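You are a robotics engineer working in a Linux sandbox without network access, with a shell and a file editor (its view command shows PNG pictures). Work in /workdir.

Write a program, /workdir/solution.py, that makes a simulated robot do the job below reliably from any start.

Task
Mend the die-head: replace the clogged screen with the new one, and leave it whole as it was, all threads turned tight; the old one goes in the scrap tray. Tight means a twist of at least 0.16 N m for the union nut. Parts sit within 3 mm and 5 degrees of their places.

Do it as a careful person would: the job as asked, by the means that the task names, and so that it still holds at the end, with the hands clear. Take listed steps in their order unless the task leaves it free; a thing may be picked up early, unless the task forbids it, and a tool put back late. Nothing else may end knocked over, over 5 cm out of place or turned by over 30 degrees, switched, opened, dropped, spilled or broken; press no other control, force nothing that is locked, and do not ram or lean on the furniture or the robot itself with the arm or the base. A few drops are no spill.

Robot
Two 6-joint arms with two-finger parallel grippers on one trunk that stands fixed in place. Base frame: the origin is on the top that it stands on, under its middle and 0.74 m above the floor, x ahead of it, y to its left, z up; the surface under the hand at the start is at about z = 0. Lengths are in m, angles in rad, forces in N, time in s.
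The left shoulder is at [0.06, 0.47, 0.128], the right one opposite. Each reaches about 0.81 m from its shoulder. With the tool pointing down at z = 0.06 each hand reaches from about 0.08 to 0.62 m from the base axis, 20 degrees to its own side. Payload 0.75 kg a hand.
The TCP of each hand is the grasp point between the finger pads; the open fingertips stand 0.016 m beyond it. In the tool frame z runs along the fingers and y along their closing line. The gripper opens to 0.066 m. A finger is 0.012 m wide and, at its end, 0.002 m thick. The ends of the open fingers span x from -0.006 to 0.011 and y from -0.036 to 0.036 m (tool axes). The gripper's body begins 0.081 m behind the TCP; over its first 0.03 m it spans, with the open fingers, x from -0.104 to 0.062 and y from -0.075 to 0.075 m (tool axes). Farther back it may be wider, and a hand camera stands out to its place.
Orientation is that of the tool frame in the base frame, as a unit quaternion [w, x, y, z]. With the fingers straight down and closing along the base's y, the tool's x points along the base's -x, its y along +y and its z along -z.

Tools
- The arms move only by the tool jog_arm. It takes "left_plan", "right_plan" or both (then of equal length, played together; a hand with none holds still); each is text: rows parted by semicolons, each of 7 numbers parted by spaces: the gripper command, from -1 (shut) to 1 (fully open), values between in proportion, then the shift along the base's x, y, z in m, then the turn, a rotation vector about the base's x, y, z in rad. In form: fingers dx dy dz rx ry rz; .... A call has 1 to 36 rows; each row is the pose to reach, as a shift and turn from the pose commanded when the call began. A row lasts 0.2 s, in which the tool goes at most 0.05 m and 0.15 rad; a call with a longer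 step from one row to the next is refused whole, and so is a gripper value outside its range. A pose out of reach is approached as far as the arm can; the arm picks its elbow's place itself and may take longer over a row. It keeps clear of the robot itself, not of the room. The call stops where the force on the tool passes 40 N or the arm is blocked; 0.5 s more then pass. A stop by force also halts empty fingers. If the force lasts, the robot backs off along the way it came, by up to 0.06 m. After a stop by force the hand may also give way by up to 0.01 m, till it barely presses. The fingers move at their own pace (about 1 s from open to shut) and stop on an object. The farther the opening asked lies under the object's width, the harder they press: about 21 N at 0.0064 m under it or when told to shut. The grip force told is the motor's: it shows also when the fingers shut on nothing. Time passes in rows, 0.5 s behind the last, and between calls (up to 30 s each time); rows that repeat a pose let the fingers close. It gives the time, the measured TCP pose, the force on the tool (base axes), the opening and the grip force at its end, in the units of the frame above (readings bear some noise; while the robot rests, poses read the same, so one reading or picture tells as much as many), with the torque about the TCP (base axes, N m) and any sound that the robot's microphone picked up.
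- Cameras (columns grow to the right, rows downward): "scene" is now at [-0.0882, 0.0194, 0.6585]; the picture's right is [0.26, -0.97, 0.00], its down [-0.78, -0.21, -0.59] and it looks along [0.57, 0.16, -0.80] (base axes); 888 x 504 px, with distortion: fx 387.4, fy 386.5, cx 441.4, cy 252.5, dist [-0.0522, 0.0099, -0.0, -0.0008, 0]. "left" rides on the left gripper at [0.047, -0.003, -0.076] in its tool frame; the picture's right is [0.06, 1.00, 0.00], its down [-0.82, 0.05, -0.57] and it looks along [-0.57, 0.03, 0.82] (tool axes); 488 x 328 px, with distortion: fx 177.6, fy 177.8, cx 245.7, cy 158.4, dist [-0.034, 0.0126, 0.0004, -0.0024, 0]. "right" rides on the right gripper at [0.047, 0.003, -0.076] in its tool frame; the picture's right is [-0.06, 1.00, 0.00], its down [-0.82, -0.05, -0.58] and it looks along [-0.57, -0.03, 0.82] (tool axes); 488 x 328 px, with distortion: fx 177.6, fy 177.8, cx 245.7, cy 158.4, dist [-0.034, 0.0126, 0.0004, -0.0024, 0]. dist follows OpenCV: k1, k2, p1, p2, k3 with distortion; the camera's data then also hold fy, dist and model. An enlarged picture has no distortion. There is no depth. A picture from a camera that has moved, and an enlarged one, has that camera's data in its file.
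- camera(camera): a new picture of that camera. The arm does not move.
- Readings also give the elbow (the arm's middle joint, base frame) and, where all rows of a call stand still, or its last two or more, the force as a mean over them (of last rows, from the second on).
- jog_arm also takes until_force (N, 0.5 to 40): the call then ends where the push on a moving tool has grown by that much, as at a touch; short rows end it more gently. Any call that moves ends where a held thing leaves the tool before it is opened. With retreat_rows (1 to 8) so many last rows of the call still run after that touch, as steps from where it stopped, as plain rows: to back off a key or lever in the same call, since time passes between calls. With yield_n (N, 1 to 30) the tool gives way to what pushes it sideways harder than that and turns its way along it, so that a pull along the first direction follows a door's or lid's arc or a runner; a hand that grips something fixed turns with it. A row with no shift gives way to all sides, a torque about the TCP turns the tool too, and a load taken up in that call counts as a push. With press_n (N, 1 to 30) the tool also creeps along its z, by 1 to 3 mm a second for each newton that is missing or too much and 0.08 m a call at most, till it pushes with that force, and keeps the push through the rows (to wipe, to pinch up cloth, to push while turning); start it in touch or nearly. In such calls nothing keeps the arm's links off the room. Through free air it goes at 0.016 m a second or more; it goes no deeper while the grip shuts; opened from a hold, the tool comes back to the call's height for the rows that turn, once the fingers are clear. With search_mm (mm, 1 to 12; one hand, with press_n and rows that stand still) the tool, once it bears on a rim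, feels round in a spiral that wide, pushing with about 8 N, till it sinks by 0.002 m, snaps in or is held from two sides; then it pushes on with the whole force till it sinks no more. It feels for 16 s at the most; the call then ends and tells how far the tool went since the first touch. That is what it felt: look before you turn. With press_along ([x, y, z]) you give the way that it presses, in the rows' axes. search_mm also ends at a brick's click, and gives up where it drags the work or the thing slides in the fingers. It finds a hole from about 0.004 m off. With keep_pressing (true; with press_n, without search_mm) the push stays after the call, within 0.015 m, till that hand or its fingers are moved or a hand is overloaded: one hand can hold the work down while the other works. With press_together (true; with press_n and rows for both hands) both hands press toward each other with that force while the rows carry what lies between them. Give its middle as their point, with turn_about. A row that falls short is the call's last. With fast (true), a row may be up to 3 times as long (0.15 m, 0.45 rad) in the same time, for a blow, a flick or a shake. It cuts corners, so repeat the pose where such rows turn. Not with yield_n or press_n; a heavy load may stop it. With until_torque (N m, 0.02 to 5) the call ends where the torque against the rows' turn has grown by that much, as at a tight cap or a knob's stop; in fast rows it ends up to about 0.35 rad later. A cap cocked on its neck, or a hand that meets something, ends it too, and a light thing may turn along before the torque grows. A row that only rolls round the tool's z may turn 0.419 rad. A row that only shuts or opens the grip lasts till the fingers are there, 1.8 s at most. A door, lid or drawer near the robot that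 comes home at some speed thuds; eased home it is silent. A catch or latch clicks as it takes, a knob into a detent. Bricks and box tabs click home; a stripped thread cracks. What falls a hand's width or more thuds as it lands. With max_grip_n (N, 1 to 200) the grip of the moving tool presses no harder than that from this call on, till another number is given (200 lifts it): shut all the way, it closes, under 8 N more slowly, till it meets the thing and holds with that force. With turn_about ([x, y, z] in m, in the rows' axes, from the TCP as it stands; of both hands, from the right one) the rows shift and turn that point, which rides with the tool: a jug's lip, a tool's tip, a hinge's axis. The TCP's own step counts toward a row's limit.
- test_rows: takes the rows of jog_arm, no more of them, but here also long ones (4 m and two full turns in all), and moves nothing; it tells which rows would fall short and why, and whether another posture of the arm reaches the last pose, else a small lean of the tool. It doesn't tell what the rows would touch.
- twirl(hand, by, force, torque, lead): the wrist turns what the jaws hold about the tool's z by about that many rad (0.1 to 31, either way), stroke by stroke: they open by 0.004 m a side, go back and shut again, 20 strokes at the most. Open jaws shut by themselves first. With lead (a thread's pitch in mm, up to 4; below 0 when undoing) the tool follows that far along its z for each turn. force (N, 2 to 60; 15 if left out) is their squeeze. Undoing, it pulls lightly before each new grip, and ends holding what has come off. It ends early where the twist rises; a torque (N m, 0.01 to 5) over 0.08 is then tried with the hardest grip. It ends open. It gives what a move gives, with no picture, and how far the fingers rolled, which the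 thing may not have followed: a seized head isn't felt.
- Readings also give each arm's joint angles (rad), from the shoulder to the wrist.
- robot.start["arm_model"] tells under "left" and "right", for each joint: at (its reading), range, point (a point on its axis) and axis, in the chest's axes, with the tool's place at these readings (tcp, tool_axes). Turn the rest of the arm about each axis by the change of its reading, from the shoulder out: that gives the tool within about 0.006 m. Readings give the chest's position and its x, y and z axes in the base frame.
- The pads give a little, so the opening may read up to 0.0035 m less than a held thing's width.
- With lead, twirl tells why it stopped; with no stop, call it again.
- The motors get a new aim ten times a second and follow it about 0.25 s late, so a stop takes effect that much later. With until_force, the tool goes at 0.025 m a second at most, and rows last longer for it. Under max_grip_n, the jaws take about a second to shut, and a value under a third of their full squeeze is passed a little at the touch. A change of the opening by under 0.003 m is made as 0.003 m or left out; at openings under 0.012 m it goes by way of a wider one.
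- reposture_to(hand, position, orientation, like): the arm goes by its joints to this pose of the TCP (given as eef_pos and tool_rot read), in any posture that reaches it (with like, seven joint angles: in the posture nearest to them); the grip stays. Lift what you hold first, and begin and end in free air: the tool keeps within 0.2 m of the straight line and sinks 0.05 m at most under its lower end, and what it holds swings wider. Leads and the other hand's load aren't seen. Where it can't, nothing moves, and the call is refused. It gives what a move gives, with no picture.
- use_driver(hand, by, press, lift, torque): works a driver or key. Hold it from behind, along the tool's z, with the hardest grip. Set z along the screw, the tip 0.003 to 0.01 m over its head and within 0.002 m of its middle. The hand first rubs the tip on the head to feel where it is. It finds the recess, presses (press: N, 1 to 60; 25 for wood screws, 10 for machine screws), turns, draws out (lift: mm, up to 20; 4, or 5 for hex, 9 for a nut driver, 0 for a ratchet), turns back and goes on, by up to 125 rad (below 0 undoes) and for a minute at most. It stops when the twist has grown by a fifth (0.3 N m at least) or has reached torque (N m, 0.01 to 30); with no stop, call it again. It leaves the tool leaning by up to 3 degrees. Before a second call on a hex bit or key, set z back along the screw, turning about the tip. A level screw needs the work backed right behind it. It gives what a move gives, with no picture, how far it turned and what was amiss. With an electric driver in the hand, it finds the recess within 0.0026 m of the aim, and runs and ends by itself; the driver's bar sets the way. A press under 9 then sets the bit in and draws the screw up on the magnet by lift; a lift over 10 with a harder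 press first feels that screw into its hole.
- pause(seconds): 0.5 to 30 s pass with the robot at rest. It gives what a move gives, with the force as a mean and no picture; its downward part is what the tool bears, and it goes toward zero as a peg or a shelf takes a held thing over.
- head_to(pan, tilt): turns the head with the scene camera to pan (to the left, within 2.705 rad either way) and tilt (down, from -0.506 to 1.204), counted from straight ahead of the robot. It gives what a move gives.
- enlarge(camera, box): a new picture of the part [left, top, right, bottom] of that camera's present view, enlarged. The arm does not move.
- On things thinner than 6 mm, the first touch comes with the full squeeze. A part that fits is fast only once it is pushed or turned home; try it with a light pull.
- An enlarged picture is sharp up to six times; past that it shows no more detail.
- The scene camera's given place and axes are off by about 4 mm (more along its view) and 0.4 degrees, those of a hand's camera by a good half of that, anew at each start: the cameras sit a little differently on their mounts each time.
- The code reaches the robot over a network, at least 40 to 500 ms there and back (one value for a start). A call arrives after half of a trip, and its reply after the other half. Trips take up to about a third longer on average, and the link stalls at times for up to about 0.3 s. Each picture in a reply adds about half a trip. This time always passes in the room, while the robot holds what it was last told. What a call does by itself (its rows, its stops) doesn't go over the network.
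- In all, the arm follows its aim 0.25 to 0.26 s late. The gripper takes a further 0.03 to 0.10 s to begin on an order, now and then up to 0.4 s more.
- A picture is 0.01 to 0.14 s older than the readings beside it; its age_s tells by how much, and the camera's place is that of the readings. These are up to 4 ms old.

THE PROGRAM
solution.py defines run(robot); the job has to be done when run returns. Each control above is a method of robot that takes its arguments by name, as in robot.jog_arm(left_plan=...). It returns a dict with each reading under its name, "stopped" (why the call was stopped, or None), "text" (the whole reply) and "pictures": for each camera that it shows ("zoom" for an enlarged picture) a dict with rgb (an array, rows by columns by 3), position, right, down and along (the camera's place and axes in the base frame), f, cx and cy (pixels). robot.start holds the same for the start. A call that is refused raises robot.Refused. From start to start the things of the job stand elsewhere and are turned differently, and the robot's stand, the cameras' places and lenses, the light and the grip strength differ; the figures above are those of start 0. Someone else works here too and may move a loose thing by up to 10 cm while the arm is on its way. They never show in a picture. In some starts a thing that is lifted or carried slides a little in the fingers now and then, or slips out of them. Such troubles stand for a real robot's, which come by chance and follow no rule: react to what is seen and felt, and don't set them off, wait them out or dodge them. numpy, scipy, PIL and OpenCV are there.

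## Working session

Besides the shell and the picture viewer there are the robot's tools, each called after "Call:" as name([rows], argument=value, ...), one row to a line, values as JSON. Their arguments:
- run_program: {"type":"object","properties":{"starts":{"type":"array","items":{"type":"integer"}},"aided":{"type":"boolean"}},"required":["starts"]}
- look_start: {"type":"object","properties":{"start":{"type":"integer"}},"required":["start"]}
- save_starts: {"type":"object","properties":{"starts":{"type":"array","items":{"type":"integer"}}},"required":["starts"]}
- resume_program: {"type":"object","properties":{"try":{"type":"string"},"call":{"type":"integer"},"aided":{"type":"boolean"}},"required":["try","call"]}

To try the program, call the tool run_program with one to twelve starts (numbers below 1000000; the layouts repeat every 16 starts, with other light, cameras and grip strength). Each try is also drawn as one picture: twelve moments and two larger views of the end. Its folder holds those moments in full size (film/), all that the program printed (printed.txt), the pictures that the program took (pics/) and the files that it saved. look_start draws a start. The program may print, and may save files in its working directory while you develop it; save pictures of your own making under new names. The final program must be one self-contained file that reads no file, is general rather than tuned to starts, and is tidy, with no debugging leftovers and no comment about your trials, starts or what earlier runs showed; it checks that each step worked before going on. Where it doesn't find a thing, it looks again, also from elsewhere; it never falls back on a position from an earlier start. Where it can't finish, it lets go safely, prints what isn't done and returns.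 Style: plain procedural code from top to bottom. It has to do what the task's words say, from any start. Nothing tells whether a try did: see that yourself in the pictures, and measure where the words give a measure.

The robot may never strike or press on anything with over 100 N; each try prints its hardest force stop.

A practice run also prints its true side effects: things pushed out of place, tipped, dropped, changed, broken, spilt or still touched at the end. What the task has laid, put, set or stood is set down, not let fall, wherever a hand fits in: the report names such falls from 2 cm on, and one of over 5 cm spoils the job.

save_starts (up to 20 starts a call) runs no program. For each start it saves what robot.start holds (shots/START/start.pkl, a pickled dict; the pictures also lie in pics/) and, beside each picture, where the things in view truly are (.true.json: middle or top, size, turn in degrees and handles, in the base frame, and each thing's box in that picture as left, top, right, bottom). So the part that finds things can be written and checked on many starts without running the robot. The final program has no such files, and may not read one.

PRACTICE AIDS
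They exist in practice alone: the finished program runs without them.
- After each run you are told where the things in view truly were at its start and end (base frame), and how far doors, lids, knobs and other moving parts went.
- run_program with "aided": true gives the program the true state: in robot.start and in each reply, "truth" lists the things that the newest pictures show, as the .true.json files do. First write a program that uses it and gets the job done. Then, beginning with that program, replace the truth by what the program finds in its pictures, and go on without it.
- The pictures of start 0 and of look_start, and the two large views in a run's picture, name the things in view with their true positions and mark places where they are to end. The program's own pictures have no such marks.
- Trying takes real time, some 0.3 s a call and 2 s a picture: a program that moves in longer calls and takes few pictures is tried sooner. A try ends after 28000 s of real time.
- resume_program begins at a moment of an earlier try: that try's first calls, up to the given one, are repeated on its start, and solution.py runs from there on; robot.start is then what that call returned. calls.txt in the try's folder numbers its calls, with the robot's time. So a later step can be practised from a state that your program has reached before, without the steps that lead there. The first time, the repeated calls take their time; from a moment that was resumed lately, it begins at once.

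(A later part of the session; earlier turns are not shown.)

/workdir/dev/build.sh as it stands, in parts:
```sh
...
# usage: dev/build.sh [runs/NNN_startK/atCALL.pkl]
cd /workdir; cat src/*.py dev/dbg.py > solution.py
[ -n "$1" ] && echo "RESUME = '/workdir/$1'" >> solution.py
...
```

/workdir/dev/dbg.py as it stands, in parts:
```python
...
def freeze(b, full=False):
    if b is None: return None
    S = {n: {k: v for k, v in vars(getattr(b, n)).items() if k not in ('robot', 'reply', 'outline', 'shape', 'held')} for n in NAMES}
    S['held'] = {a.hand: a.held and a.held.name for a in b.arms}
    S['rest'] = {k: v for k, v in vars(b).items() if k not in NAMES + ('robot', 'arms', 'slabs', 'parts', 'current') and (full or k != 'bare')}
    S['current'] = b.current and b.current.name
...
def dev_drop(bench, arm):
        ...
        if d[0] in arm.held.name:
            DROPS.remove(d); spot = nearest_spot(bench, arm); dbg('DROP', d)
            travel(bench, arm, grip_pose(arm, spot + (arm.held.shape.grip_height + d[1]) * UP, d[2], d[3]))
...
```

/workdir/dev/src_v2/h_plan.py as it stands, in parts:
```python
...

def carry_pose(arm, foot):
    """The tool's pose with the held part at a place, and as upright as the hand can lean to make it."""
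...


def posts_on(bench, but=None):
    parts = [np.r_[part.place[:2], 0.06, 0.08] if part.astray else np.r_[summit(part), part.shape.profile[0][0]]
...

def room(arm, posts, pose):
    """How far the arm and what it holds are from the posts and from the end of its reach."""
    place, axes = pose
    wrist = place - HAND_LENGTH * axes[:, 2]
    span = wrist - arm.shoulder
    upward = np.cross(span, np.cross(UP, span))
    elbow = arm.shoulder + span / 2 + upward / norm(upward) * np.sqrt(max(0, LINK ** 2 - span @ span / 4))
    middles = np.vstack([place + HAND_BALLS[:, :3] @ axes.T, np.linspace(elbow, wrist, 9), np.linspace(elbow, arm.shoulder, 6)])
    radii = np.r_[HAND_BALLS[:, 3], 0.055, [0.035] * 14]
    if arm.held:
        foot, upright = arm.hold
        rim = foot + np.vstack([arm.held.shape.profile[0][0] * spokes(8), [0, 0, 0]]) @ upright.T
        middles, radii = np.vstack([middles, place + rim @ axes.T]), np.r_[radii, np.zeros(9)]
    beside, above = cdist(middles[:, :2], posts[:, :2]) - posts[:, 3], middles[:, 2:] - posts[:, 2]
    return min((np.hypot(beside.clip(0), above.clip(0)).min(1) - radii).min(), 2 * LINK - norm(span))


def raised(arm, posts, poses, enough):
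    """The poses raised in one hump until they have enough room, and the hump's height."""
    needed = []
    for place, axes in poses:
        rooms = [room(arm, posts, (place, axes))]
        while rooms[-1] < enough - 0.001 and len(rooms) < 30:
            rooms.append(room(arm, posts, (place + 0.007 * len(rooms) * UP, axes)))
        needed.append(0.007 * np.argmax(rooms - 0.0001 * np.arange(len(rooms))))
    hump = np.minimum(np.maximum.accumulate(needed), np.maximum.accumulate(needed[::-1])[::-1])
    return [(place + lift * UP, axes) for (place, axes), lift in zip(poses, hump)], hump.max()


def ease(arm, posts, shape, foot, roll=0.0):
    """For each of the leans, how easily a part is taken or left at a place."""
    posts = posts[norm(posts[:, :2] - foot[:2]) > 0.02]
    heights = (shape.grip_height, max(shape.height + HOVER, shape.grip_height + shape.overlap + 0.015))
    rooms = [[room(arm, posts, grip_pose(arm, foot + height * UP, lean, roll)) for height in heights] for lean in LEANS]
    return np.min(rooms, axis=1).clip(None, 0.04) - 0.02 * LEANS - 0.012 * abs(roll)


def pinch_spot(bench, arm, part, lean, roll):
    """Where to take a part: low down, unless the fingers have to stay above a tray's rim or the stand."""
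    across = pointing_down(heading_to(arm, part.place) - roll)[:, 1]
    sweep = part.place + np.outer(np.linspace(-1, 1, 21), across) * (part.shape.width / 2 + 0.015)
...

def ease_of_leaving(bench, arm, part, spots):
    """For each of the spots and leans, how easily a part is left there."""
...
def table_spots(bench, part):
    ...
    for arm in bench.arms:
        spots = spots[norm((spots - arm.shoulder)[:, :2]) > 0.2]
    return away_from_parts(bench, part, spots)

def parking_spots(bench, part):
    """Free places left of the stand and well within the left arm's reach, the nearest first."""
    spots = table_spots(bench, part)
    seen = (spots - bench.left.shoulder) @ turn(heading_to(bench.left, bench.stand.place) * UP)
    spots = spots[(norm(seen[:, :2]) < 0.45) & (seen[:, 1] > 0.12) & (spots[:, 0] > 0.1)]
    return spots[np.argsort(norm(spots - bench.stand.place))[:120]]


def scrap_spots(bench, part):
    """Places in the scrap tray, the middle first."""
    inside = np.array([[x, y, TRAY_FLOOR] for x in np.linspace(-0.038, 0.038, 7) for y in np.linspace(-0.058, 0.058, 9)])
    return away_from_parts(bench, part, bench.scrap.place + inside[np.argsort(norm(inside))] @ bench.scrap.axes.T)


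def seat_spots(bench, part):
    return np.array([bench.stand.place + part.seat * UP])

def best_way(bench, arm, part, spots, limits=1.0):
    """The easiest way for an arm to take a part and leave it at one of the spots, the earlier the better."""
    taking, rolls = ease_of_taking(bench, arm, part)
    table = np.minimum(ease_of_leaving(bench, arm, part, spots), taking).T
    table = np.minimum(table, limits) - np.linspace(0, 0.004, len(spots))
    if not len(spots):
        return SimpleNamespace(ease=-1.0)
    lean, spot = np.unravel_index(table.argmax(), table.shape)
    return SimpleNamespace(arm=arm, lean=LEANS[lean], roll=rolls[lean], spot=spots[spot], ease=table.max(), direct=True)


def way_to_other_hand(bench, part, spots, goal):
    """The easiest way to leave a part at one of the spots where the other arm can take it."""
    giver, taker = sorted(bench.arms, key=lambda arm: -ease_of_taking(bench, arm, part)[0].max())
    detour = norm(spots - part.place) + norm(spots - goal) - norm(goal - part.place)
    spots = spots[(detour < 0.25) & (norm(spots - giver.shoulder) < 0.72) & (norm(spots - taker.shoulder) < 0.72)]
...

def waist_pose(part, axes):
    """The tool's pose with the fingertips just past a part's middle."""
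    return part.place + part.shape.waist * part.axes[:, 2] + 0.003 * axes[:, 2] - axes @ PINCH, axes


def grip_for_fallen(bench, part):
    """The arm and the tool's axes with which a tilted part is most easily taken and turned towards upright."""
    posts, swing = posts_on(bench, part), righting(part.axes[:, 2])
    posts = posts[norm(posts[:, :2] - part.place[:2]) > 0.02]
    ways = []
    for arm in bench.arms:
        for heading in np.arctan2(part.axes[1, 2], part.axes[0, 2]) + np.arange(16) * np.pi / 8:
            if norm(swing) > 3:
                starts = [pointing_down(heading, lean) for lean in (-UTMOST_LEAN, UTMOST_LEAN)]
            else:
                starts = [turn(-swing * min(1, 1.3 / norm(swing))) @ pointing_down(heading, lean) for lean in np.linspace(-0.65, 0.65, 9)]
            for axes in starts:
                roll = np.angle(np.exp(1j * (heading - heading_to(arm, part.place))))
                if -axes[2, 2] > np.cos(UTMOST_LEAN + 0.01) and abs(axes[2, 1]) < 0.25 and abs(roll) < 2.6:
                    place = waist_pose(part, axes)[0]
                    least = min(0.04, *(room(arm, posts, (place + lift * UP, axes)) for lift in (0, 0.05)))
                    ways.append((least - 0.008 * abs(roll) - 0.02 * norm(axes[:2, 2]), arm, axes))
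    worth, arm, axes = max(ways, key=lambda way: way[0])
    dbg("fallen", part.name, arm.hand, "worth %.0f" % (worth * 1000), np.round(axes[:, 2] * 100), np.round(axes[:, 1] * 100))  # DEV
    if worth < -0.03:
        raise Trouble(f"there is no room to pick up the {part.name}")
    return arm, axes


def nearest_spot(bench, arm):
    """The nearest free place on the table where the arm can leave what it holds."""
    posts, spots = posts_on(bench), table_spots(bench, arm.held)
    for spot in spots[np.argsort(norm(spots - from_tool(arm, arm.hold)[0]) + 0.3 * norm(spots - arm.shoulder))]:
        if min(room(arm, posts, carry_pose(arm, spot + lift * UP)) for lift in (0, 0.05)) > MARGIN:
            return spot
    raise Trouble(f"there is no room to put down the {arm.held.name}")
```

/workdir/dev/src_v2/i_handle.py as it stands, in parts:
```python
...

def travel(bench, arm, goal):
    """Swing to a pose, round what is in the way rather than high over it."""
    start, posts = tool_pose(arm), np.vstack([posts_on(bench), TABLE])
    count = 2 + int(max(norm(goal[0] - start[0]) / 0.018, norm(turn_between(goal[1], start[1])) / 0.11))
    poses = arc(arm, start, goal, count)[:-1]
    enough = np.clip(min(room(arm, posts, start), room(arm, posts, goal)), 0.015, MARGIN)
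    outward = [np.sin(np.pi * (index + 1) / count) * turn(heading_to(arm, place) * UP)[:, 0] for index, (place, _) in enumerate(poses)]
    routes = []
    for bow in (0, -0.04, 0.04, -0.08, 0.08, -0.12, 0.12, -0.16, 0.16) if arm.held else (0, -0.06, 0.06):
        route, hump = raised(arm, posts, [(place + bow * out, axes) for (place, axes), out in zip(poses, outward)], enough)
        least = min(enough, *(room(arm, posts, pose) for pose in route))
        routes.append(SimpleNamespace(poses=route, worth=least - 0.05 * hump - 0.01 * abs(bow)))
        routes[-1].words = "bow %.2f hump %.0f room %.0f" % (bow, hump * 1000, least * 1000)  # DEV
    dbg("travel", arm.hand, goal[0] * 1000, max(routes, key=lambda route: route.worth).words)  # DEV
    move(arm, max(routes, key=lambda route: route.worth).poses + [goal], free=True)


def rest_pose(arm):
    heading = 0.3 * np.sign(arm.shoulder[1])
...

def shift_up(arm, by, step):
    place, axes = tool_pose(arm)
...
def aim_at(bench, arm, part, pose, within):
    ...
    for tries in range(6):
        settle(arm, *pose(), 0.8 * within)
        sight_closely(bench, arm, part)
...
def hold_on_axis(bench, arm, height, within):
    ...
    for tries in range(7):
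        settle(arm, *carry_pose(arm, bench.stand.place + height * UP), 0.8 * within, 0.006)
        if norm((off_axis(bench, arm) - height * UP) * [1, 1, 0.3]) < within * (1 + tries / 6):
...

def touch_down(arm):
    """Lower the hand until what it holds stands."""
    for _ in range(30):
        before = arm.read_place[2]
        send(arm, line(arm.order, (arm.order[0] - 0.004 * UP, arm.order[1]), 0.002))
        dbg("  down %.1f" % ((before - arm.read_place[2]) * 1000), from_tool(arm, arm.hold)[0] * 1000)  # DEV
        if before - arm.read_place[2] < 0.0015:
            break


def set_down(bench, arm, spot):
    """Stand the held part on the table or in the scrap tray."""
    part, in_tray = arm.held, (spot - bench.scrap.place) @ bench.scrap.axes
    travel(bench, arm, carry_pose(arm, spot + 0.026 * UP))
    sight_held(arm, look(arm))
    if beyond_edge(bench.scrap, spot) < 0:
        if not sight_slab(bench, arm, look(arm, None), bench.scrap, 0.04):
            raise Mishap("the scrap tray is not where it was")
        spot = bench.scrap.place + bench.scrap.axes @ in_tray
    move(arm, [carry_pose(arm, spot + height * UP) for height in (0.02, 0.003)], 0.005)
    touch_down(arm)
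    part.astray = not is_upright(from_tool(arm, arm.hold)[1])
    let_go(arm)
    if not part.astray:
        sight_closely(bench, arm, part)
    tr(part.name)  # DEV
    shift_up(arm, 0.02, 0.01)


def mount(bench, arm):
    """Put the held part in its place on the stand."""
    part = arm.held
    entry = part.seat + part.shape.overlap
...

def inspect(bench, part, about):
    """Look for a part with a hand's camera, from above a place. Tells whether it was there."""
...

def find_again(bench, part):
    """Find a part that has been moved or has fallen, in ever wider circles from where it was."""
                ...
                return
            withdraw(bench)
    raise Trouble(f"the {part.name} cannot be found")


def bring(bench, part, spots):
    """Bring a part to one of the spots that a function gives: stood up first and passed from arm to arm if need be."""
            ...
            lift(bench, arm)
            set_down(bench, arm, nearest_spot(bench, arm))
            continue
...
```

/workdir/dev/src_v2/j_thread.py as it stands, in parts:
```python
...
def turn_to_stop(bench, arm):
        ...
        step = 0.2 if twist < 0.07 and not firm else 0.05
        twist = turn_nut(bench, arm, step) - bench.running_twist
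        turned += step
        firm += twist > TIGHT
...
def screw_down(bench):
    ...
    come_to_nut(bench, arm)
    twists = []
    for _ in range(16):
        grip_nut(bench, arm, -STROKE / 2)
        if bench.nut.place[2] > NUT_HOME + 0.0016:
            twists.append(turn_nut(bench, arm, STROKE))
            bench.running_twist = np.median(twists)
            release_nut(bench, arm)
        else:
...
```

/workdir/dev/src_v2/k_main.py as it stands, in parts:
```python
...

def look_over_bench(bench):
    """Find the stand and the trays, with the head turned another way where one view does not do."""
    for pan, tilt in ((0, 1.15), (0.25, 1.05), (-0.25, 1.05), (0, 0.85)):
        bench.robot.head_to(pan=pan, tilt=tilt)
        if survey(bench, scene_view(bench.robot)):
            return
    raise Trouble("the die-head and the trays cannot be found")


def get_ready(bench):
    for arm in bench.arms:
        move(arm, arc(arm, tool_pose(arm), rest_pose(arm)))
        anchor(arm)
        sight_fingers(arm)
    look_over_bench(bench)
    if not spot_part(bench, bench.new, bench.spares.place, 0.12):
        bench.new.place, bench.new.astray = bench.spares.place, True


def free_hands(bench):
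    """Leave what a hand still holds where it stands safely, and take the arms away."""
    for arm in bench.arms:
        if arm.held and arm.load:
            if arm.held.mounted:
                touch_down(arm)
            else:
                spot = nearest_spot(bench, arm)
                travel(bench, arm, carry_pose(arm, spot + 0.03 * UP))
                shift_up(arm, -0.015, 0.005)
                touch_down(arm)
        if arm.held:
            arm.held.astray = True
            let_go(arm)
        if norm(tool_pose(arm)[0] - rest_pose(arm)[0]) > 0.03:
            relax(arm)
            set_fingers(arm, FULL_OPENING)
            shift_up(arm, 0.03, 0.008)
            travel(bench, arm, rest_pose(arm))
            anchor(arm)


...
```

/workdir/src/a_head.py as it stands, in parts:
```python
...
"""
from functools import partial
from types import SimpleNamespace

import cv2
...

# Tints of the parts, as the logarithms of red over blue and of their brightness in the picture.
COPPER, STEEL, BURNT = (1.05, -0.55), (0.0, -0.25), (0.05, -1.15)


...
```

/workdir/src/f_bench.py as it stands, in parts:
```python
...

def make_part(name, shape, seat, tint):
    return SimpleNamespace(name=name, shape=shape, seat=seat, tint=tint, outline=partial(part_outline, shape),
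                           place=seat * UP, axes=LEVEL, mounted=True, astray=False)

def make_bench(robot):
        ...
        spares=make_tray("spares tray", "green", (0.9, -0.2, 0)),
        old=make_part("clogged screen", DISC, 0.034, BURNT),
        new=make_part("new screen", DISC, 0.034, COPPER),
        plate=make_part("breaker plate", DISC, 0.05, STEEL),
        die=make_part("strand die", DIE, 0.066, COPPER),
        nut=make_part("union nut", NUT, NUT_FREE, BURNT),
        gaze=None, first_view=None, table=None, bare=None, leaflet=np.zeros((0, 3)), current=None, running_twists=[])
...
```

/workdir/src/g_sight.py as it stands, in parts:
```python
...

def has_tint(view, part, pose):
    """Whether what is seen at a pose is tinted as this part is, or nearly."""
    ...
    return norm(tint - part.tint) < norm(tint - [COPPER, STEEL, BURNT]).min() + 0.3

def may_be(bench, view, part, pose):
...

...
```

```bash
cd /workdir; python - <<'E'
exec(open('dev/sub.py').read())
sub('src/a_head.py','''# Tints of the parts, as the logarithms of red over blue and of their brightness in the picture.
COPPER, STEEL, BURNT = (1.05, -0.55), (0.0, -0.25), (0.05, -1.15)
''','')
sub('src/f_bench.py','''def make_part(name, shape, seat, tint):
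''','''def make_part(name, shape, seat, tint):
    """seat is the height of its foot on the stand; tint, the logarithms of red over blue and of its brightness."""
''')
sub('src/f_bench.py','DISC, 0.034, BURNT','DISC, 0.034, (0.1, -1.2)')
sub('src/f_bench.py','DISC, 0.034, COPPER','DISC, 0.034, (1.0, -0.6)')
sub('src/f_bench.py','DISC, 0.05, STEEL','DISC, 0.05, (0.0, -0.25)')
sub('src/f_bench.py','DIE, 0.066, COPPER','DIE, 0.066, (1.2, -0.5)')
sub('src/f_bench.py','NUT_FREE, BURNT','NUT_FREE, (-0.1, -0.85)')
sub('src/g_sight.py',"def has_tint(view, part, pose):","def has_tint(bench, view, part, pose):")
sub('src/g_sight.py',"norm(tint - [COPPER, STEEL, BURNT]).min() + 0.3","min(norm(tint - other.tint) for other in bench.parts) + 0.3")
sub('src/g_sight.py',"and has_tint(view,","and has_tint(bench, view,")
# ---- plan
between('src/h_plan.py','def carry_pose','def posts_on','''def carry_pose(arm, foot, roll=0.0):
    """The tool's pose with the held part at a place, and as upright as the hand can lean to make it."""
    axes = pointing_down(heading_to(arm, foot) - roll)
    swing = righting(axes @ arm.hold[1][:, 2])
    axes = turn(swing * UTMOST_LEAN / max(UTMOST_LEAN, norm(swing))) @ axes
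    return foot - axes @ arm.hold[0] + sink(arm.held.shape, axes @ arm.hold[1]) * UP, axes


''')
between('src/h_plan.py','def room','def ease(','''def room(arm, posts, pose):
    """How far the arm and what it holds are from the posts, and the arm from being stretched, folded or straight at the wrist."""
    place, axes = pose
    wrist = place - HAND_LENGTH * axes[:, 2]
    span = wrist - arm.shoulder
    hinge = np.cross(UP, span) / norm(span[:2])
    elbow = arm.shoulder + span / 2 + np.cross(span, hinge) * np.sqrt(max(0, LINK ** 2 / (span @ span) - 0.25))
    bend = np.cross(wrist - elbow, axes[:, 2]) @ hinge / LINK
    middles = np.vstack([place + HAND_BALLS[:, :3] @ axes.T, np.linspace(elbow, wrist, 9), np.linspace(elbow, arm.shoulder, 6)])
    radii = np.r_[HAND_BALLS[:, 3], 0.055, [0.035] * 14]
    if arm.held:
        rim = rims(arm.held.shape, (place + axes @ arm.hold[0], axes @ arm.hold[1]))[::2]
        middles, radii = np.vstack([middles, rim]), np.r_[radii, np.zeros(len(rim))]
    beside, above = cdist(middles[:, :2], posts[:, :2]) - posts[:, 3], middles[:, 2:] - posts[:, 2]
    gap = (np.hypot(beside.clip(0), above.clip(0)).min(1) - radii).min()
    return min(gap, 2 * LINK - norm(span), norm(span) - 0.17, 0.1 * (bend - 0.1))


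def needed_heights(arm, posts, poses, enough):
    """The heights to which the poses have to be raised, in one hump, to have enough room."""
    heights = []
    for place, axes in poses:
        rooms = [room(arm, posts, (place, axes))]
        while rooms[-1] < enough - 0.001 and len(rooms) < 30:
            rooms.append(room(arm, posts, (place + 0.007 * len(rooms) * UP, axes)))
        heights.append(place[2] + 0.007 * np.argmax(rooms - 0.0001 * np.arange(len(rooms))))
    return np.minimum(np.maximum.accumulate(heights), np.maximum.accumulate(heights[::-1])[::-1])


def plan_route(bench, arm, goal):
    """Poses that lead to a goal: with a part in the hand low, over the table, and round things rather than over them."""
    start, posts = tool_pose(arm), np.vstack([posts_on(bench), TABLE])
    count = 2 + int(max(norm(goal[0] - start[0]) / 0.016, norm(turn_between(goal[1], start[1])) / 0.11))
    poses = arc(arm, start, goal, count)[:-1]
    if arm.held:
        poses = [(np.r_[place[:2], min(start[0][2], goal[0][2])], axes) for place, axes in poses]
    enough = np.clip(min(room(arm, posts, start), room(arm, posts, goal)), 0.017, MARGIN)
    aside = np.cross(UP, goal[0] - start[0]) / max(0.2, norm((goal[0] - start[0])[:2]))
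    bulge = np.outer(np.sin(np.pi * np.arange(1, count) / count), aside)
    ramps = 0.018 * abs(np.subtract.outer(np.arange(1, count), np.arange(count + 1)))
    routes = []
    for bow in (0, -0.04, 0.04, -0.08, 0.08, -0.12, 0.12, -0.16, 0.16) if arm.held else (0, -0.06, 0.06):
        route = [(place + bow * out, axes) for (place, axes), out in zip(poses, bulge)]
        heights = (np.r_[start[0][2], needed_heights(arm, posts, route, enough), goal[0][2]] - ramps).max(1)
        route = [(np.r_[place[:2], height], axes) for (place, axes), height in zip(route, heights)]
        least = min(enough, *(room(arm, posts, pose) for pose in route))
        edge = inland(bench, [place for place, _ in route]).min(initial=0.08) if arm.held else 0
        routes.append((least - 0.15 * heights.mean() - 0.01 * abs(bow) + 0.05 * edge, route))
        routes[-1] += ("bow %.2f top %.0f room %.0f edge %.0f" % (bow, heights.max() * 1000, least * 1000, edge * 1000),)  # DEV
    dbg("travel", arm.hand, goal[0] * 1000, max(routes, key=lambda route: route[0])[2])  # DEV
    return max(routes, key=lambda route: route[0])[1] + [goal]


''')
between('src/h_plan.py','def pinch_spot','def ease_of_leaving','''def meets_rim(bench, arm, part, roll):
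    """Whether the fingers, shutting on a part, would cross a tray's rim or the stand's edge."""
    sweep = [[x, y, 0] for x in (-0.007, 0, 0.007) for y in np.linspace(-1, 1, 21) * (part.shape.width / 2 + 0.013)]
    sweep = part.place + sweep @ pointing_down(heading_to(arm, part.place) - roll).T
    low = part.place[2] + part.shape.grip_height < SLAB_HEIGHT + 0.003
    return low and min(abs(beyond_edge(slab, sweep) + TRAY_WALL / 2).min() for slab in bench.slabs) < TRAY_WALL


def pinch_spot(bench, arm, part, lean, roll):
    """Where to take a part: low down, unless the fingers have to stay above a rim."""
    if meets_rim(bench, arm, part, roll):
        return np.r_[part.place[:2], SLAB_HEIGHT + 0.0025 + 0.005 * np.sin(lean)]
    return part.place + part.shape.grip_height * UP


def ease_of_taking(bench, arm, part):
    """For each of the leans, how easily a part is taken where it stands, and with which roll."""
    posts, rolls = posts_on(bench), np.linspace(-1.5, 1.5, 11)
    table = np.array([ease(arm, posts, part.shape, part.place, roll) - (0.02 + 0.05 * LEANS) * meets_rim(bench, arm, part, roll)
                      for roll in rolls])
    return table.max(0), rolls[table.argmax(0)]


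''')
sub('src/h_plan.py',"- 0.012 * abs(roll)\n","- 0.008 * abs(roll)\n")
between('src/h_plan.py','def parking_spots','def scrap_spots','''def parking_spots(bench, part):
    """Free places left of the stand and well within the left arm's reach: first those near it, far from the
    table's edge, and in another direction from the stand than the parts that are parked already."""
    spots = table_spots(bench, part)
    seen = (spots - bench.left.shoulder) @ turn(heading_to(bench.left, bench.stand.place) * UP)
    spots = spots[(norm(seen[:, :2]) < 0.45) & (seen[:, 1] > 0.12) & (spots[:, 0] > 0.1)]
    lanes = spots - bench.stand.place
    cost = norm(lanes) - 2 * inland(bench, spots).clip(None, 0.1)
    for other in standing(bench):
        if other is not part and not other.mounted:
            lane = (other.place - bench.stand.place) * [1, 1, 0]
            cost -= 2 * (norm(np.cross(lanes, lane)) / np.maximum(norm(lanes), norm(lane))).clip(None, 0.06)
    return spots[np.argsort(cost)[:120]]


''')
sub('src/h_plan.py',"[:, :2]) > 0.2]","[:, :2]) > 0.22]")
between('src/h_plan.py','def waist_pose',None,'''def waist_pose(part, axes):
    """The tool's pose with the fingertips just past a part's middle."""
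    return waist_of(part.shape, (part.place, part.axes)) + 0.002 * axes[:, 2] - axes @ PINCH, axes


def grip_for_fallen(bench, part):
    """The arm and the tool's axes with which a tilted part is most easily taken and turned towards upright."""
    posts, axis = posts_on(bench, part), part.axes[:, 2]
    posts = posts[norm(posts[:, :2] - part.place[:2]) > 0.02]
    ways = []
    for arm, step, lean in product(bench.arms, range(16), np.linspace(-UTMOST_LEAN, UTMOST_LEAN, 11)):
        heading = np.arctan2(axis[1], axis[0]) + step * np.pi / 8
        roll = np.angle(np.exp(1j * (heading - heading_to(arm, part.place))))
        axes = pointing_down(heading, lean)
        skew = axes[:, 1] @ axis
        if abs(skew) < 0.2 and abs(roll) < 2:
            pose = waist_pose(part, turn(skew * np.cross(axis, axes[:, 1])) @ axes)
            least = min(MARGIN, *(room(arm, posts, (pose[0] + lift * UP, pose[1])) for lift in (0, 0.06)))
            slant = np.arccos(np.clip(-pose[1][:, 2] @ axis, -1, 1))
            cost = 0.004 * (abs(roll) + abs(lean) + slant) + 0.02 * max(0, slant - UTMOST_LEAN) ** 2
            ways.append(SimpleNamespace(worth=least + min(0, 3 * least - 0.015) - cost, room=least, arm=arm, axes=pose[1]))
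    way = max(ways, key=lambda way: way.worth)
    dbg("fallen", part.name, way.arm.hand, "room %.0f" % (way.room * 1000), np.round(way.axes[:, 2] * 100), np.round(way.axes[:, 1] * 100))  # DEV
    if way.room < -0.01:
        raise Trouble(f"there is no room to pick up the {part.name}")
    return way.arm, way.axes


def nearest_spot(bench, arm):
    """The nearest free place on the table where the arm can leave what it holds, and the roll to do it with."""
    posts, spots = posts_on(bench), table_spots(bench, arm.held)
    cost = norm(spots - from_tool(arm, arm.hold)[0]) + 0.3 * norm(spots - arm.shoulder) - 2 * inland(bench, spots).clip(None, 0.12)
    for enough, spot, roll in product((MARGIN, 0.01), spots[np.argsort(cost)], (0, -0.8, 0.8, -1.5, 1.5)):
        if min(room(arm, posts, carry_pose(arm, spot + lift * UP, roll)) for lift in (0, 0.05)) > enough:
            return spot, roll
    raise Trouble(f"there is no room to put down the {arm.held.name}")


''')
sub('src/a_head.py',"from functools import partial\n","from functools import partial\nfrom itertools import product\n")
# ---- handling
between('src/i_handle.py','def travel','def shift_up','''def travel(bench, arm, goal):
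    move(arm, plan_route(bench, arm, goal), free=True)
    if norm(tool_pose(arm)[0] - goal[0]) > 0.025:
        raise Mishap(f"the {arm.hand} hand does not get where it is sent")


def at_rest(arm):
    return norm(tool_pose(arm)[0] - rest_pose(arm)[0]) < 0.03


def withdraw(bench, but=None):
    """Take the arms out of the way and out of the scene camera's view."""
    for arm in bench.arms:
        if arm is not but and not at_rest(arm):
            travel(bench, arm, rest_pose(arm))


''')
sub('src/i_handle.py',"0.8 * within, 0.006)","0.8 * within)")
between('src/i_handle.py','def touch_down','def mount','''def touch_down(arm):
    """Lower the hand until it stays behind its aim: what it holds then stands."""
    least_lag = np.inf
    for _ in range(40):
        lag = arm.read_place[2] - arm.order[0][2]
        dbg("  down %.1f" % (lag * 1000), from_tool(arm, arm.hold)[0] * 1000, arm.reply[arm.hand + "_contact_force"])  # DEV
        if lag > least_lag + 0.0025:
            break
        least_lag = min(lag, least_lag + 0.0003)
        send(arm, line(arm.order, (arm.order[0] - 0.003 * UP, arm.order[1]), 0.002))


def set_down(bench, arm, spot, roll=0.0):
    """Stand the held part on the table or in the scrap tray."""
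    part, in_tray = arm.held, (spot - bench.scrap.place) @ bench.scrap.axes
    travel(bench, arm, carry_pose(arm, spot + 0.026 * UP, roll))
    sight_held(arm, look(arm))
    if beyond_edge(bench.scrap, spot) < 0:
        if not sight_slab(bench, arm, look(arm, None), bench.scrap, 0.04):
            raise Mishap("the scrap tray is not where it was")
        spot = bench.scrap.place + bench.scrap.axes @ in_tray
    move(arm, [carry_pose(arm, spot + height * UP, roll) for height in (0.02, 0.004)], 0.005)
    touch_down(arm)
    part.astray = from_tool(arm, arm.hold)[1][2, 2] < np.cos(0.25)
    let_go(arm)
    if not part.astray:
        sight_closely(bench, arm, part)
    tr(part.name)  # DEV
    shift_up(arm, 0.02, 0.01)


''')
between('src/i_handle.py','def inspect','def bring','''def look_down_on(bench, spot, box):
    """Bring an open hand to a spot, leaning a little if it can. Gives the arm, if one gets there, and its view."""
    posts = posts_on(bench)
    posts = posts[norm(posts[:, :2] - spot[:2]) > 0.02]
    ways = [(arm, grip_pose(arm, spot, lean)) for arm in sorted(bench.arms, key=at_rest) for lean in (0.25, 0.1, 0.4, 0.55, 0)]
    arm, pose = max(ways, key=lambda way: min(room(way[0], posts, way[1]), MARGIN))
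    if room(arm, posts, pose) < 0.005:
        return None, None
    withdraw(bench, but=arm)
    set_fingers(arm, FULL_OPENING)
    travel(bench, arm, pose)
    return arm, look(arm, box)


def inspect(bench, part, about):
    """Look for a part from above a place, and then from close by to see how it lies. Tells whether it was there."""
    at_stand = norm((about - bench.stand.place)[:2]) < 0.09
    seats = np.arange(part.seat, part.seat + part.shape.overlap + 0.004, 0.012) if at_stand else []
    clear = max(seats, default=0) + max(part.shape.height, part.shape.width) + HOVER
    arm, view = look_down_on(bench, np.r_[about[:2], clear], None)
    if arm is None:
        return False
    if at_stand:
        sight_slab(bench, arm, view, bench.stand, 0.03)
    view = past_the_hand(arm, view)
    fits = [rummage(bench, view, part, np.r_[about[:2], SLAB_HEIGHT / 2], 0.09)]
    fits += [rummage(bench, view, part, bench.stand.place + seat * UP, 0.016) for seat in seats]
    pose, support = max(fits, key=lambda fit: fit[1])
    if support < 0.4:
        return False
    middle, heights = waist_of(part.shape, pose)[:2], rims(part.shape, pose)[:, 2]
    beside_boss = norm(middle - bench.stand.place[:2]) < 0.075
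    arm, view = look_down_on(bench, np.r_[middle, clear if beside_boss else heights.max() + MARGIN], CLOSE_UP)
    if arm is None:
        return False
    pose, support = rummage(bench, past_the_hand(arm, view), part, np.r_[middle, max(0, heights.min())], 0.02)
    if support > 0.5:
        part.place, part.axes = pose
        part.mounted, part.astray = norm((summit(part) - bench.stand.place)[:2]) < 0.02, False
        note_part(bench, arm, part, pose)
    return support > 0.5


def find_again(bench, part):
    """Find a part that has been moved or has fallen: where it was, where the table has changed, and then all around."""
    last, part.place, part.mounted = part.place * [1, 1, 0], None, False
    try:
        if inspect(bench, part, last):
            return
        withdraw(bench)
        around = last + np.vstack([0.13 * spokes(6), 0.26 * spokes(12)])
        for about in sorted(changes(bench), key=lambda place: norm(place - last))[:6] + list(around[inland(bench, around) > 0]):
            if inspect(bench, part, about):
                return
        raise Trouble(f"the {part.name} cannot be found")
    finally:
        if part.place is None:
            part.place = last


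''')
sub('src/i_handle.py','''            withdraw(bench)
            find_again(bench, part)''','''            find_again(bench, part)''')
sub('src/i_handle.py',"set_down(bench, arm, nearest_spot(bench, arm))","set_down(bench, arm, *nearest_spot(bench, arm))")
# ---- thread
sub('src/j_thread.py',"- bench.running_twist\n","- np.median(bench.running_twists or [0.15])\n")
sub('src/j_thread.py',"    twists = []\n","")
sub('src/j_thread.py','''            twists.append(turn_nut(bench, arm, STROKE))
            bench.running_twist = np.median(twists)
''','''            bench.running_twists.append(turn_nut(bench, arm, STROKE))
''')
# ---- main
between('src/k_main.py','def look_over_bench',None,'''def look_over_bench(bench):
    """Find the stand and the trays, with the head turned another way where one view does not do."""
    for pan, tilt in ((0, 1.15), (0.25, 1.05), (-0.25, 1.05), (0, 0.85)):
        bench.robot.head_to(pan=pan, tilt=tilt)
        view = scene_view(bench.robot)
        if survey(bench, view):
            if bench.first_view is None:
                bench.first_view, bench.gaze = view, {"pan": pan, "tilt": tilt}
            return True
    return False


def get_ready(bench):
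    """Take the arms aside, check the hands' cameras and find the things."""
    for arm in bench.arms:
        move(arm, arc(arm, tool_pose(arm), rest_pose(arm)))
        anchor(arm)
        sight_fingers(arm)
    if not look_over_bench(bench):
        raise Trouble("the die-head and the trays cannot be found")
    if not spot_part(bench, bench.new, bench.spares.place, 0.12):
        bench.new.place, bench.new.astray = bench.spares.place, True


def free_hands(bench):
    """Leave what a hand still holds where it stands safely, and take the arms away."""
    for arm in bench.arms:
        if arm.held and arm.load:
            if not arm.held.mounted:
                spot, roll = nearest_spot(bench, arm)
                travel(bench, arm, carry_pose(arm, spot + 0.03 * UP, roll))
            shift_up(arm, -0.003, 0.002)
            touch_down(arm)
        if arm.held:
            arm.held.astray = True
            let_go(arm)
        if not at_rest(arm):
            relax(arm)
            set_fingers(arm, FULL_OPENING)
            shift_up(arm, 0.04, 0.008)
            move(arm, plan_route(bench, arm, rest_pose(arm)))
            anchor(arm)


def recover(bench):
    """Clear the hands, find the part that was being worked on, and see whether those beneath are still in place."""
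    free_hands(bench)
    look_over_bench(bench)
    bench.current.astray = True
    for part in [bench.current] + [part for part in reversed(bench.parts) if part.mounted and part is not bench.current]:
        part.astray = True
        find_again(bench, part)
        if part.mounted:
            break


def fetch_new_screen(bench):
    """Fetch the new screen."""
    bring(bench, bench.new, parking_spots)


def take_apart(bench):
    """Take off the union nut, the strand die and the breaker plate."""
    for part in (bench.nut, bench.die, bench.plate):
        if part is bench.nut and is_seated(bench, part):
            unscrew(bench)
        if part.astray or beyond_edge(bench.stand, part.place) < 0.03 or not is_upright(part.axes):
            bring(bench, part, parking_spots)


def scrap_old_screen(bench):
    """Put the clogged screen in the scrap tray."""
    bring(bench, bench.old, scrap_spots)


def put_together(bench):
    """Put on the new screen, the breaker plate, the strand die and the union nut."""
    for part in (bench.new, bench.plate, bench.die, bench.nut):
        if not is_seated(bench, part):
            bring(bench, part, seat_spots)


def tighten(bench):
    """Tighten the union nut."""
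    put_together(bench)
    screw_down(bench)


def check_result(bench):
    """Take the hands away and see that the clogged screen lies in the scrap tray."""
    withdraw(bench)
    look_over_bench(bench)
    if not spot_part(bench, bench.old, bench.scrap.place, 0.12) or beyond_edge(bench.scrap, bench.old.place) > -0.015:
        find_again(bench, bench.old)
        if beyond_edge(bench.scrap, bench.old.place) > -0.015:
            scrap_old_screen(bench)
        withdraw(bench)


def persist(bench, step):
    """Carry out a step, and again after each mishap."""
    for tries in range(10):
        try:
            tries += dev_recovering()  # DEV
            dev_step(bench, step.__name__, tries)  # DEV
            if tries and bench.current:
                recover(bench)
            return step(bench)
        except (Mishap, bench.robot.Refused) as mishap:
            print(f"Mishap: {mishap}")
            dbg("MISHAP", mishap), tr(bench.current.name if bench.current else "")  # DEV
    raise Trouble("it went wrong too often")


def give_up(bench, trouble, steps):
    print(f"Stopped, because {trouble}. Not done:", *(step.__doc__ for step in steps))
    for _ in range(3):
        try:
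            return free_hands(bench)
        except (Mishap, Trouble, bench.robot.Refused) as mishap:
            print(f"Mishap while letting go: {mishap}")


def run(robot):
    bench = make_bench(robot)
    steps = [get_ready, fetch_new_screen, take_apart, scrap_old_screen, put_together, tighten, check_result]
    steps = dev_resume(bench, steps)  # DEV
    for index, step in enumerate(steps):
        try:
            persist(bench, step)
        except Trouble as trouble:
            return give_up(bench, trouble, steps[index:])
    print("The new screen is in, the union nut is tight, and the clogged screen is in the scrap tray.")
''')
sub('dev/dbg.py',"spot = nearest_spot(bench, arm);","spot = nearest_spot(bench, arm)[0];")
sub('dev/dbg.py',"(full or k != 'bare')","(full or k not in ('bare', 'first_view'))")
sub('dev/dbg.py',"'outline', 'shape', 'held')","'outline', 'shape', 'held', 'tint')")
E
dev/build.sh; timeout 570 python dev/t6.py
```

```text
16 6s n:R30/4/0 n:L38/1/0 u:L40/0/0 s:L40/0/0 b:L40/0/0 c:L30/4/0 n:L33/0/0 b:L40/0/0 s:L40/0/0 u:L40/0/0
17 7s n:R26/3/-9 n:L28/4/0 u:L38/1/0 s:L40/0/0 b:L40/0/0 c:L26/5/0 n:L36/0/0 b:L40/0/0 s:L40/0/0 u:L38/1/0
18 7s n:R14/5/9 n:L33/3/0 u:L40/0/0 s:L40/0/0 b:L40/0/0 c:L17/5/-6 n:L35/0/-3 b:L40/0/0 s:L40/0/0 u:L40/0/0
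19 9s n:R-3/3/0 n:R25/3/3 n:L22/4/0 u:L37/1/0 s:L38/1/0 b:L38/0/0 c:L15/6/-6 n:L38/0/0 b:L38/0/0 s:L38/1/0 u:L37/1/0
20 8s n:R25/3/-9 n:L28/4/3 u:L36/2/0 s:L36/2/0 b:L37/1/0 c:L29/5/0 n:L36/1/-3 b:L38/1/0 s:L36/2/0 u:L36/2/0
21 5s n:R12/6/9 n:L38/1/0 u:L36/2/0 s:L36/2/0 b:L38/1/0 c:L27/5/0 n:L36/1/-3 b:L38/1/0 s:L36/2/0 u:L36/2/0
22 7s n:R34/0/0 n:L36/2/0 u:L40/0/0 s:L40/0/0 b:L40/0/0 c:L28/4/0 n:L38/0/-3 b:L40/0/0 s:L40/0/0 u:L40/0/0
23 7s n:R24/5/3 n:L28/4/0 u:L40/0/0 s:L40/0/0 b:L40/0/0 c:L27/4/0 n:L38/0/-3 b:L40/0/0 s:L40/0/0 u:L40/0/0
24 6s n:R29/4/0 n:L28/4/0 u:L40/0/0 s:L40/0/0 b:L40/0/0 c:L33/2/0 n:L35/0/-6 b:L40/0/0 s:L40/0/0 u:L40/0/0
25 8s n:R31/4/0 n:L28/4/0 u:L40/0/0 s:L40/0/0 b:L40/0/0 c:L33/2/0 n:L36/0/3 b:L40/0/0 s:L40/0/0 u:L40/0/0
26 7s n:R35/1/0 n:L38/1/0 u:L40/0/0 s:L40/0/0 b:L40/0/0 c:L30/3/0 n:L35/0/-6 b:L40/0/0 s:L40/0/0 u:L40/0/0
27 6s n:R31/3/0 n:L38/1/0 u:L40/0/0 s:L40/0/0 b:L40/0/0 c:L33/2/0 n:L33/0/9 b:L40/0/0 s:L40/0/0 u:L40/0/0
28 8s n:R20/2/0 n:L22/4/-3 u:L40/0/0 s:L40/0/0 b:L40/0/0 c:L31/4/0 n:L37/0/0 b:L40/0/0 s:L40/0/0 u:L40/0/0
29 4s n:L28/3/0 u:L40/0/0 s:L40/0/0 b:L40/0/0 c:L40/0/0 n:L40/0/0 b:L40/0/0 s:L40/0/0 u:L40/0/0
30 6s n:R25/3/-9 n:L28/4/3 u:L40/0/0 s:L40/0/0 b:L40/0/0 c:L37/0/0 n:L38/0/-3 b:L40/0/0 s:L40/0/0 u:L40/0/0
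31 8s n:R20/0/3 n:L17/4/3 u:L40/0/0 s:L40/0/0 b:L40/0/0 c:L33/3/0 n:L34/0/-6 b:L40/0/0 s:L40/0/0 u:L40/0/0
45 4s n:L29/3/0 u:L40/0/0 s:L40/0/0 b:L40/0/0 c:L40/0/0 n:L32/0/3 b:L40/0/0 s:L40/0/0 u:L40/0/0
61 4s n:L28/3/0 u:L40/0/0 s:L40/0/0 b:L40/0/0 c:L40/0/0 n:L40/0/0 b:L40/0/0 s:L40/0/0 u:L40/0/0
```

```bash
cd /workdir; python - <<'E'
exec(open('dev/sub.py').read())
between('src/h_plan.py','    taking, rolls = ease_of_taking(bench, arm, part)\n    table','def way_to_other_hand','''    if not len(spots):
        return SimpleNamespace(ease=-1.0)
    taking, rolls = ease_of_taking(bench, arm, part)
    leaving = np.minimum(ease_of_leaving(bench, arm, part, spots).T, limits)
    table = np.minimum(leaving, taking[:, None])
    lean, spot = np.unravel_index((table + 0.3 * leaving - np.linspace(0, 0.005, len(spots))).argmax(), table.shape)
    return SimpleNamespace(arm=arm, lean=LEANS[lean], roll=rolls[lean], spot=spots[spot], ease=table[lean, spot], direct=True)


''')
sub('src/i_handle.py','''    pose, support = rummage(bench, past_the_hand(arm, view), part, np.r_[middle, max(0, heights.min())], 0.02)
''','''    pose, support = rummage(bench, past_the_hand(arm, view), part, np.r_[middle, max(0, heights.min())], 0.02)
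''')
sub('src/i_handle.py',"        note_part(bench, arm, part, pose)\n","        sight_part(bench, arm, view, part)\n")
sub('src/i_handle.py',"np.vstack([0.13 * spokes(6)","np.vstack([0.04 * spokes(3), 0.14 * spokes(6)")
between('src/k_main.py','def recover','def fetch_new','''def recover(bench):
    """Clear the hands and find the part that was being worked on, and what it may have knocked off the stand."""
    free_hands(bench)
    look_over_bench(bench)
    suspects = [bench.current]
    if beyond_edge(bench.stand, bench.current.place) < 0:
        suspects += [part for part in reversed(bench.parts) if part.mounted and part is not bench.current]
    for part in suspects:
        find_again(bench, part)
        if part.mounted:
            break


''')
sub('src/i_handle.py',"    last, part.place, part.mounted = part.place * [1, 1, 0], None, False\n","    last = part.place * [1, 1, 0]\n    part.place, part.mounted, part.astray = None, False, True\n")
E
dev/build.sh
```

```text
(no output)
```

Call:
run_program(starts=[13,14,6,1], aided=true)

```text
start 13: the program ran to its end; ended at 2801 s after 677 calls; force stops 0; side effects: dh nut is still touched; picture: runs/025_start13/film.png
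truly, at the start (base frame, m): die head stand middle [0.067, 0.247, 0.02], turned 90.0 degrees; new screen middle [0.062, -0.144, 0.015], turned -104.0 degrees; strand die middle [0.067, 0.247, 0.083], turned 90.0 degrees; union nut middle [0.067, 0.247, 0.053], turned 90.0 degrees; scrap tray top [0.183, 0.058, 0.004], turned -92.0 degrees
truly, at the end (base frame, m): die head stand middle [0.067, 0.246, 0.02], turned 90.0 degrees; new screen middle [0.221, 0.174, 0.011], turned -74.0 degrees; breaker plate middle [0.067, 0.246, 0.061], turned 90.0 degrees; strand die middle [0.067, 0.246, 0.083], turned 90.0 degrees; union nut middle [0.098, 0.338, 0.036], turned -10.0 degrees; clogged screen middle [0.067, 0.246, 0.045], turned 90.0 degrees; scrap tray top [0.183, 0.058, 0.004], turned -92.0 degrees
Mishap: the new screen has slipped from the hand
Mishap: the left hand does not get where it is sent
Mishap: the union nut has slipped from the hand
Mishap: the left hand does not get where it is sent
Mishap: the union nut is lost from sight
Mishap: the union nut is lost from sight
Mishap: the union nut is lost from sight
Mishap: the left hand does not get where it is sent
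Mishap: the union nut is lost from sight
Mishap: the union nut is lost from sight
Mishap: the left hand does not get where it is sent
Stopped, because it went wrong too often. Not done: Take off the union nut, the strand die and the breaker plate. Put the clogged screen in the scrap tray. Put on the new screen, the breaker plate, the strand die and the union nut. Tighten the union nut. Take the hands away and see that the clogged screen lies in the scrap tray.
ENDED 677 t 2800.5

start 14: the program ran to its end; ended at 1319 s after 626 calls; force stops 0; side effects: none; picture: runs/025_start14/film.png
truly, at the start (base frame, m): die head stand middle [0.479, 0.271, 0.02], turned 93.0 degrees; new screen middle [0.43, -0.204, 0.015], turned 80.0 degrees; strand die middle [0.479, 0.271, 0.083], turned 93.0 degrees; union nut middle [0.479, 0.271, 0.053], turned 93.0 degrees; scrap tray top [0.461, 0.04, 0.004], turned -135.0 degrees; spares tray middle [0.501, -0.248, 0.006], turned 101.0 degrees; die head leaflet middle [0.198, 0.047, 0.133], turned 88.0 degrees; scrap tray middle [0.461, 0.04, 0.006], turned -135.0 degrees
truly, at the end (base frame, m): die head stand middle [0.479, 0.271, 0.02], turned 93.0 degrees; strand die middle [0.48, 0.272, 0.083], turned 94.0 degrees; union nut middle [0.479, 0.271, 0.053], turned -69.0 degrees; clogged screen middle [0.442, 0.079, 0.015], turned 16.0 degrees; scrap tray top [0.461, 0.04, 0.004], turned -135.0 degrees; spares tray middle [0.501, -0.248, 0.006], turned 101.0 degrees
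Mishap: the new screen has to be taken another way
Mishap: the clogged screen has slipped from the hand
The new screen is in, the union nut is tight, and the clogged screen is in the scrap tray.
ENDED 626 t 1318.5

start 6: the program ran to its end; ended at 1159 s after 237 calls; force stops 0; side effects: none; picture: runs/025_start6/film.png
truly, at the start (base frame, m): die head stand middle [0.451, 0.231, 0.02], turned 114.0 degrees; new screen middle [0.497, -0.313, 0.015], turned -97.0 degrees; strand die middle [0.451, 0.231, 0.083], turned 114.0 degrees; union nut middle [0.451, 0.231, 0.053], turned 114.0 degrees; scrap tray top [0.546, -0.035, 0.004], turned 88.0 degrees; die head leaflet middle [0.193, -0.047, 0.133], turned 84.0 degrees; scrap tray middle [0.546, -0.035, 0.006], turned 88.0 degrees; spares tray middle [0.504, -0.271, 0.006], turned 123.0 degrees
truly, at the end (base frame, m): die head stand middle [0.451, 0.231, 0.02], turned 114.0 degrees; new screen middle [0.38, 0.048, 0.011], turned -60.0 degrees; strand die middle [0.451, 0.231, 0.083], turned 114.0 degrees; union nut middle [0.451, 0.231, 0.053], turned 114.0 degrees; scrap tray top [0.546, -0.035, 0.004], turned 88.0 degrees; spares tray middle [0.504, -0.271, 0.006], turned 123.0 degrees
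Mishap: the new screen has slipped from the hand
Mishap: the new screen is not where it was
Mishap: the new screen is not where it was
Mishap: the new screen is not where it was
Mishap: the new screen is not where it was
Stopped, because there is no room to pick up the new screen. Not done: Fetch the new screen. Take off the union nut, the strand die and the breaker plate. Put the clogged screen in the scrap tray. Put on the new screen, the breaker plate, the strand die and the union nut. Tighten the union nut. Take the hands away and see that the clogged screen lies in the scrap tray.
ENDED 237 t 1159.1

start 1: the program ran to its end; ended at 966 s after 243 calls; force stops 0; side effects: none; picture: runs/025_start1/film.png
truly, at the start (base frame, m): die head stand middle [0.497, 0.202, 0.02], turned 69.0 degrees; new screen middle [0.608, -0.293, 0.015], turned -160.0 degrees; strand die middle [0.497, 0.202, 0.083], turned 69.0 degrees; union nut middle [0.497, 0.202, 0.053], turned 69.0 degrees; scrap tray top [0.577, -0.031, 0.004], turned 70.0 degrees; die head leaflet middle [0.203, 0.026, 0.133], turned 99.0 degrees; scrap tray middle [0.577, -0.031, 0.006], turned 70.0 degrees; spares tray middle [0.54, -0.261, 0.006], turned 104.0 degrees
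truly, at the end (base frame, m): die head stand middle [0.497, 0.202, 0.02], turned 69.0 degrees; new screen middle [0.4, -0.023, 0.011], turned 166.0 degrees; strand die middle [0.497, 0.202, 0.083], turned 69.0 degrees; union nut middle [0.497, 0.202, 0.053], turned 69.0 degrees; scrap tray top [0.577, -0.031, 0.004], turned 70.0 degrees; spares tray middle [0.54, -0.261, 0.006], turned 104.0 degrees
Mishap: the new screen is not where it was
Mishap: the new screen is not where it was
Mishap: the new screen is lost from sight
Mishap: the new screen is lost from sight
Mishap: the new screen is lost from sight
Stopped, because there is no room to pick up the new screen. Not done: Fetch the new screen. Take off the union nut, the strand die and the breaker plate. Put the clogged screen in the scrap tray. Put on the new screen, the breaker plate, the strand die and the union nut. Tighten the union nut. Take the hands away and see that the clogged screen lies in the scrap tray.
ENDED 243 t 965.9
```

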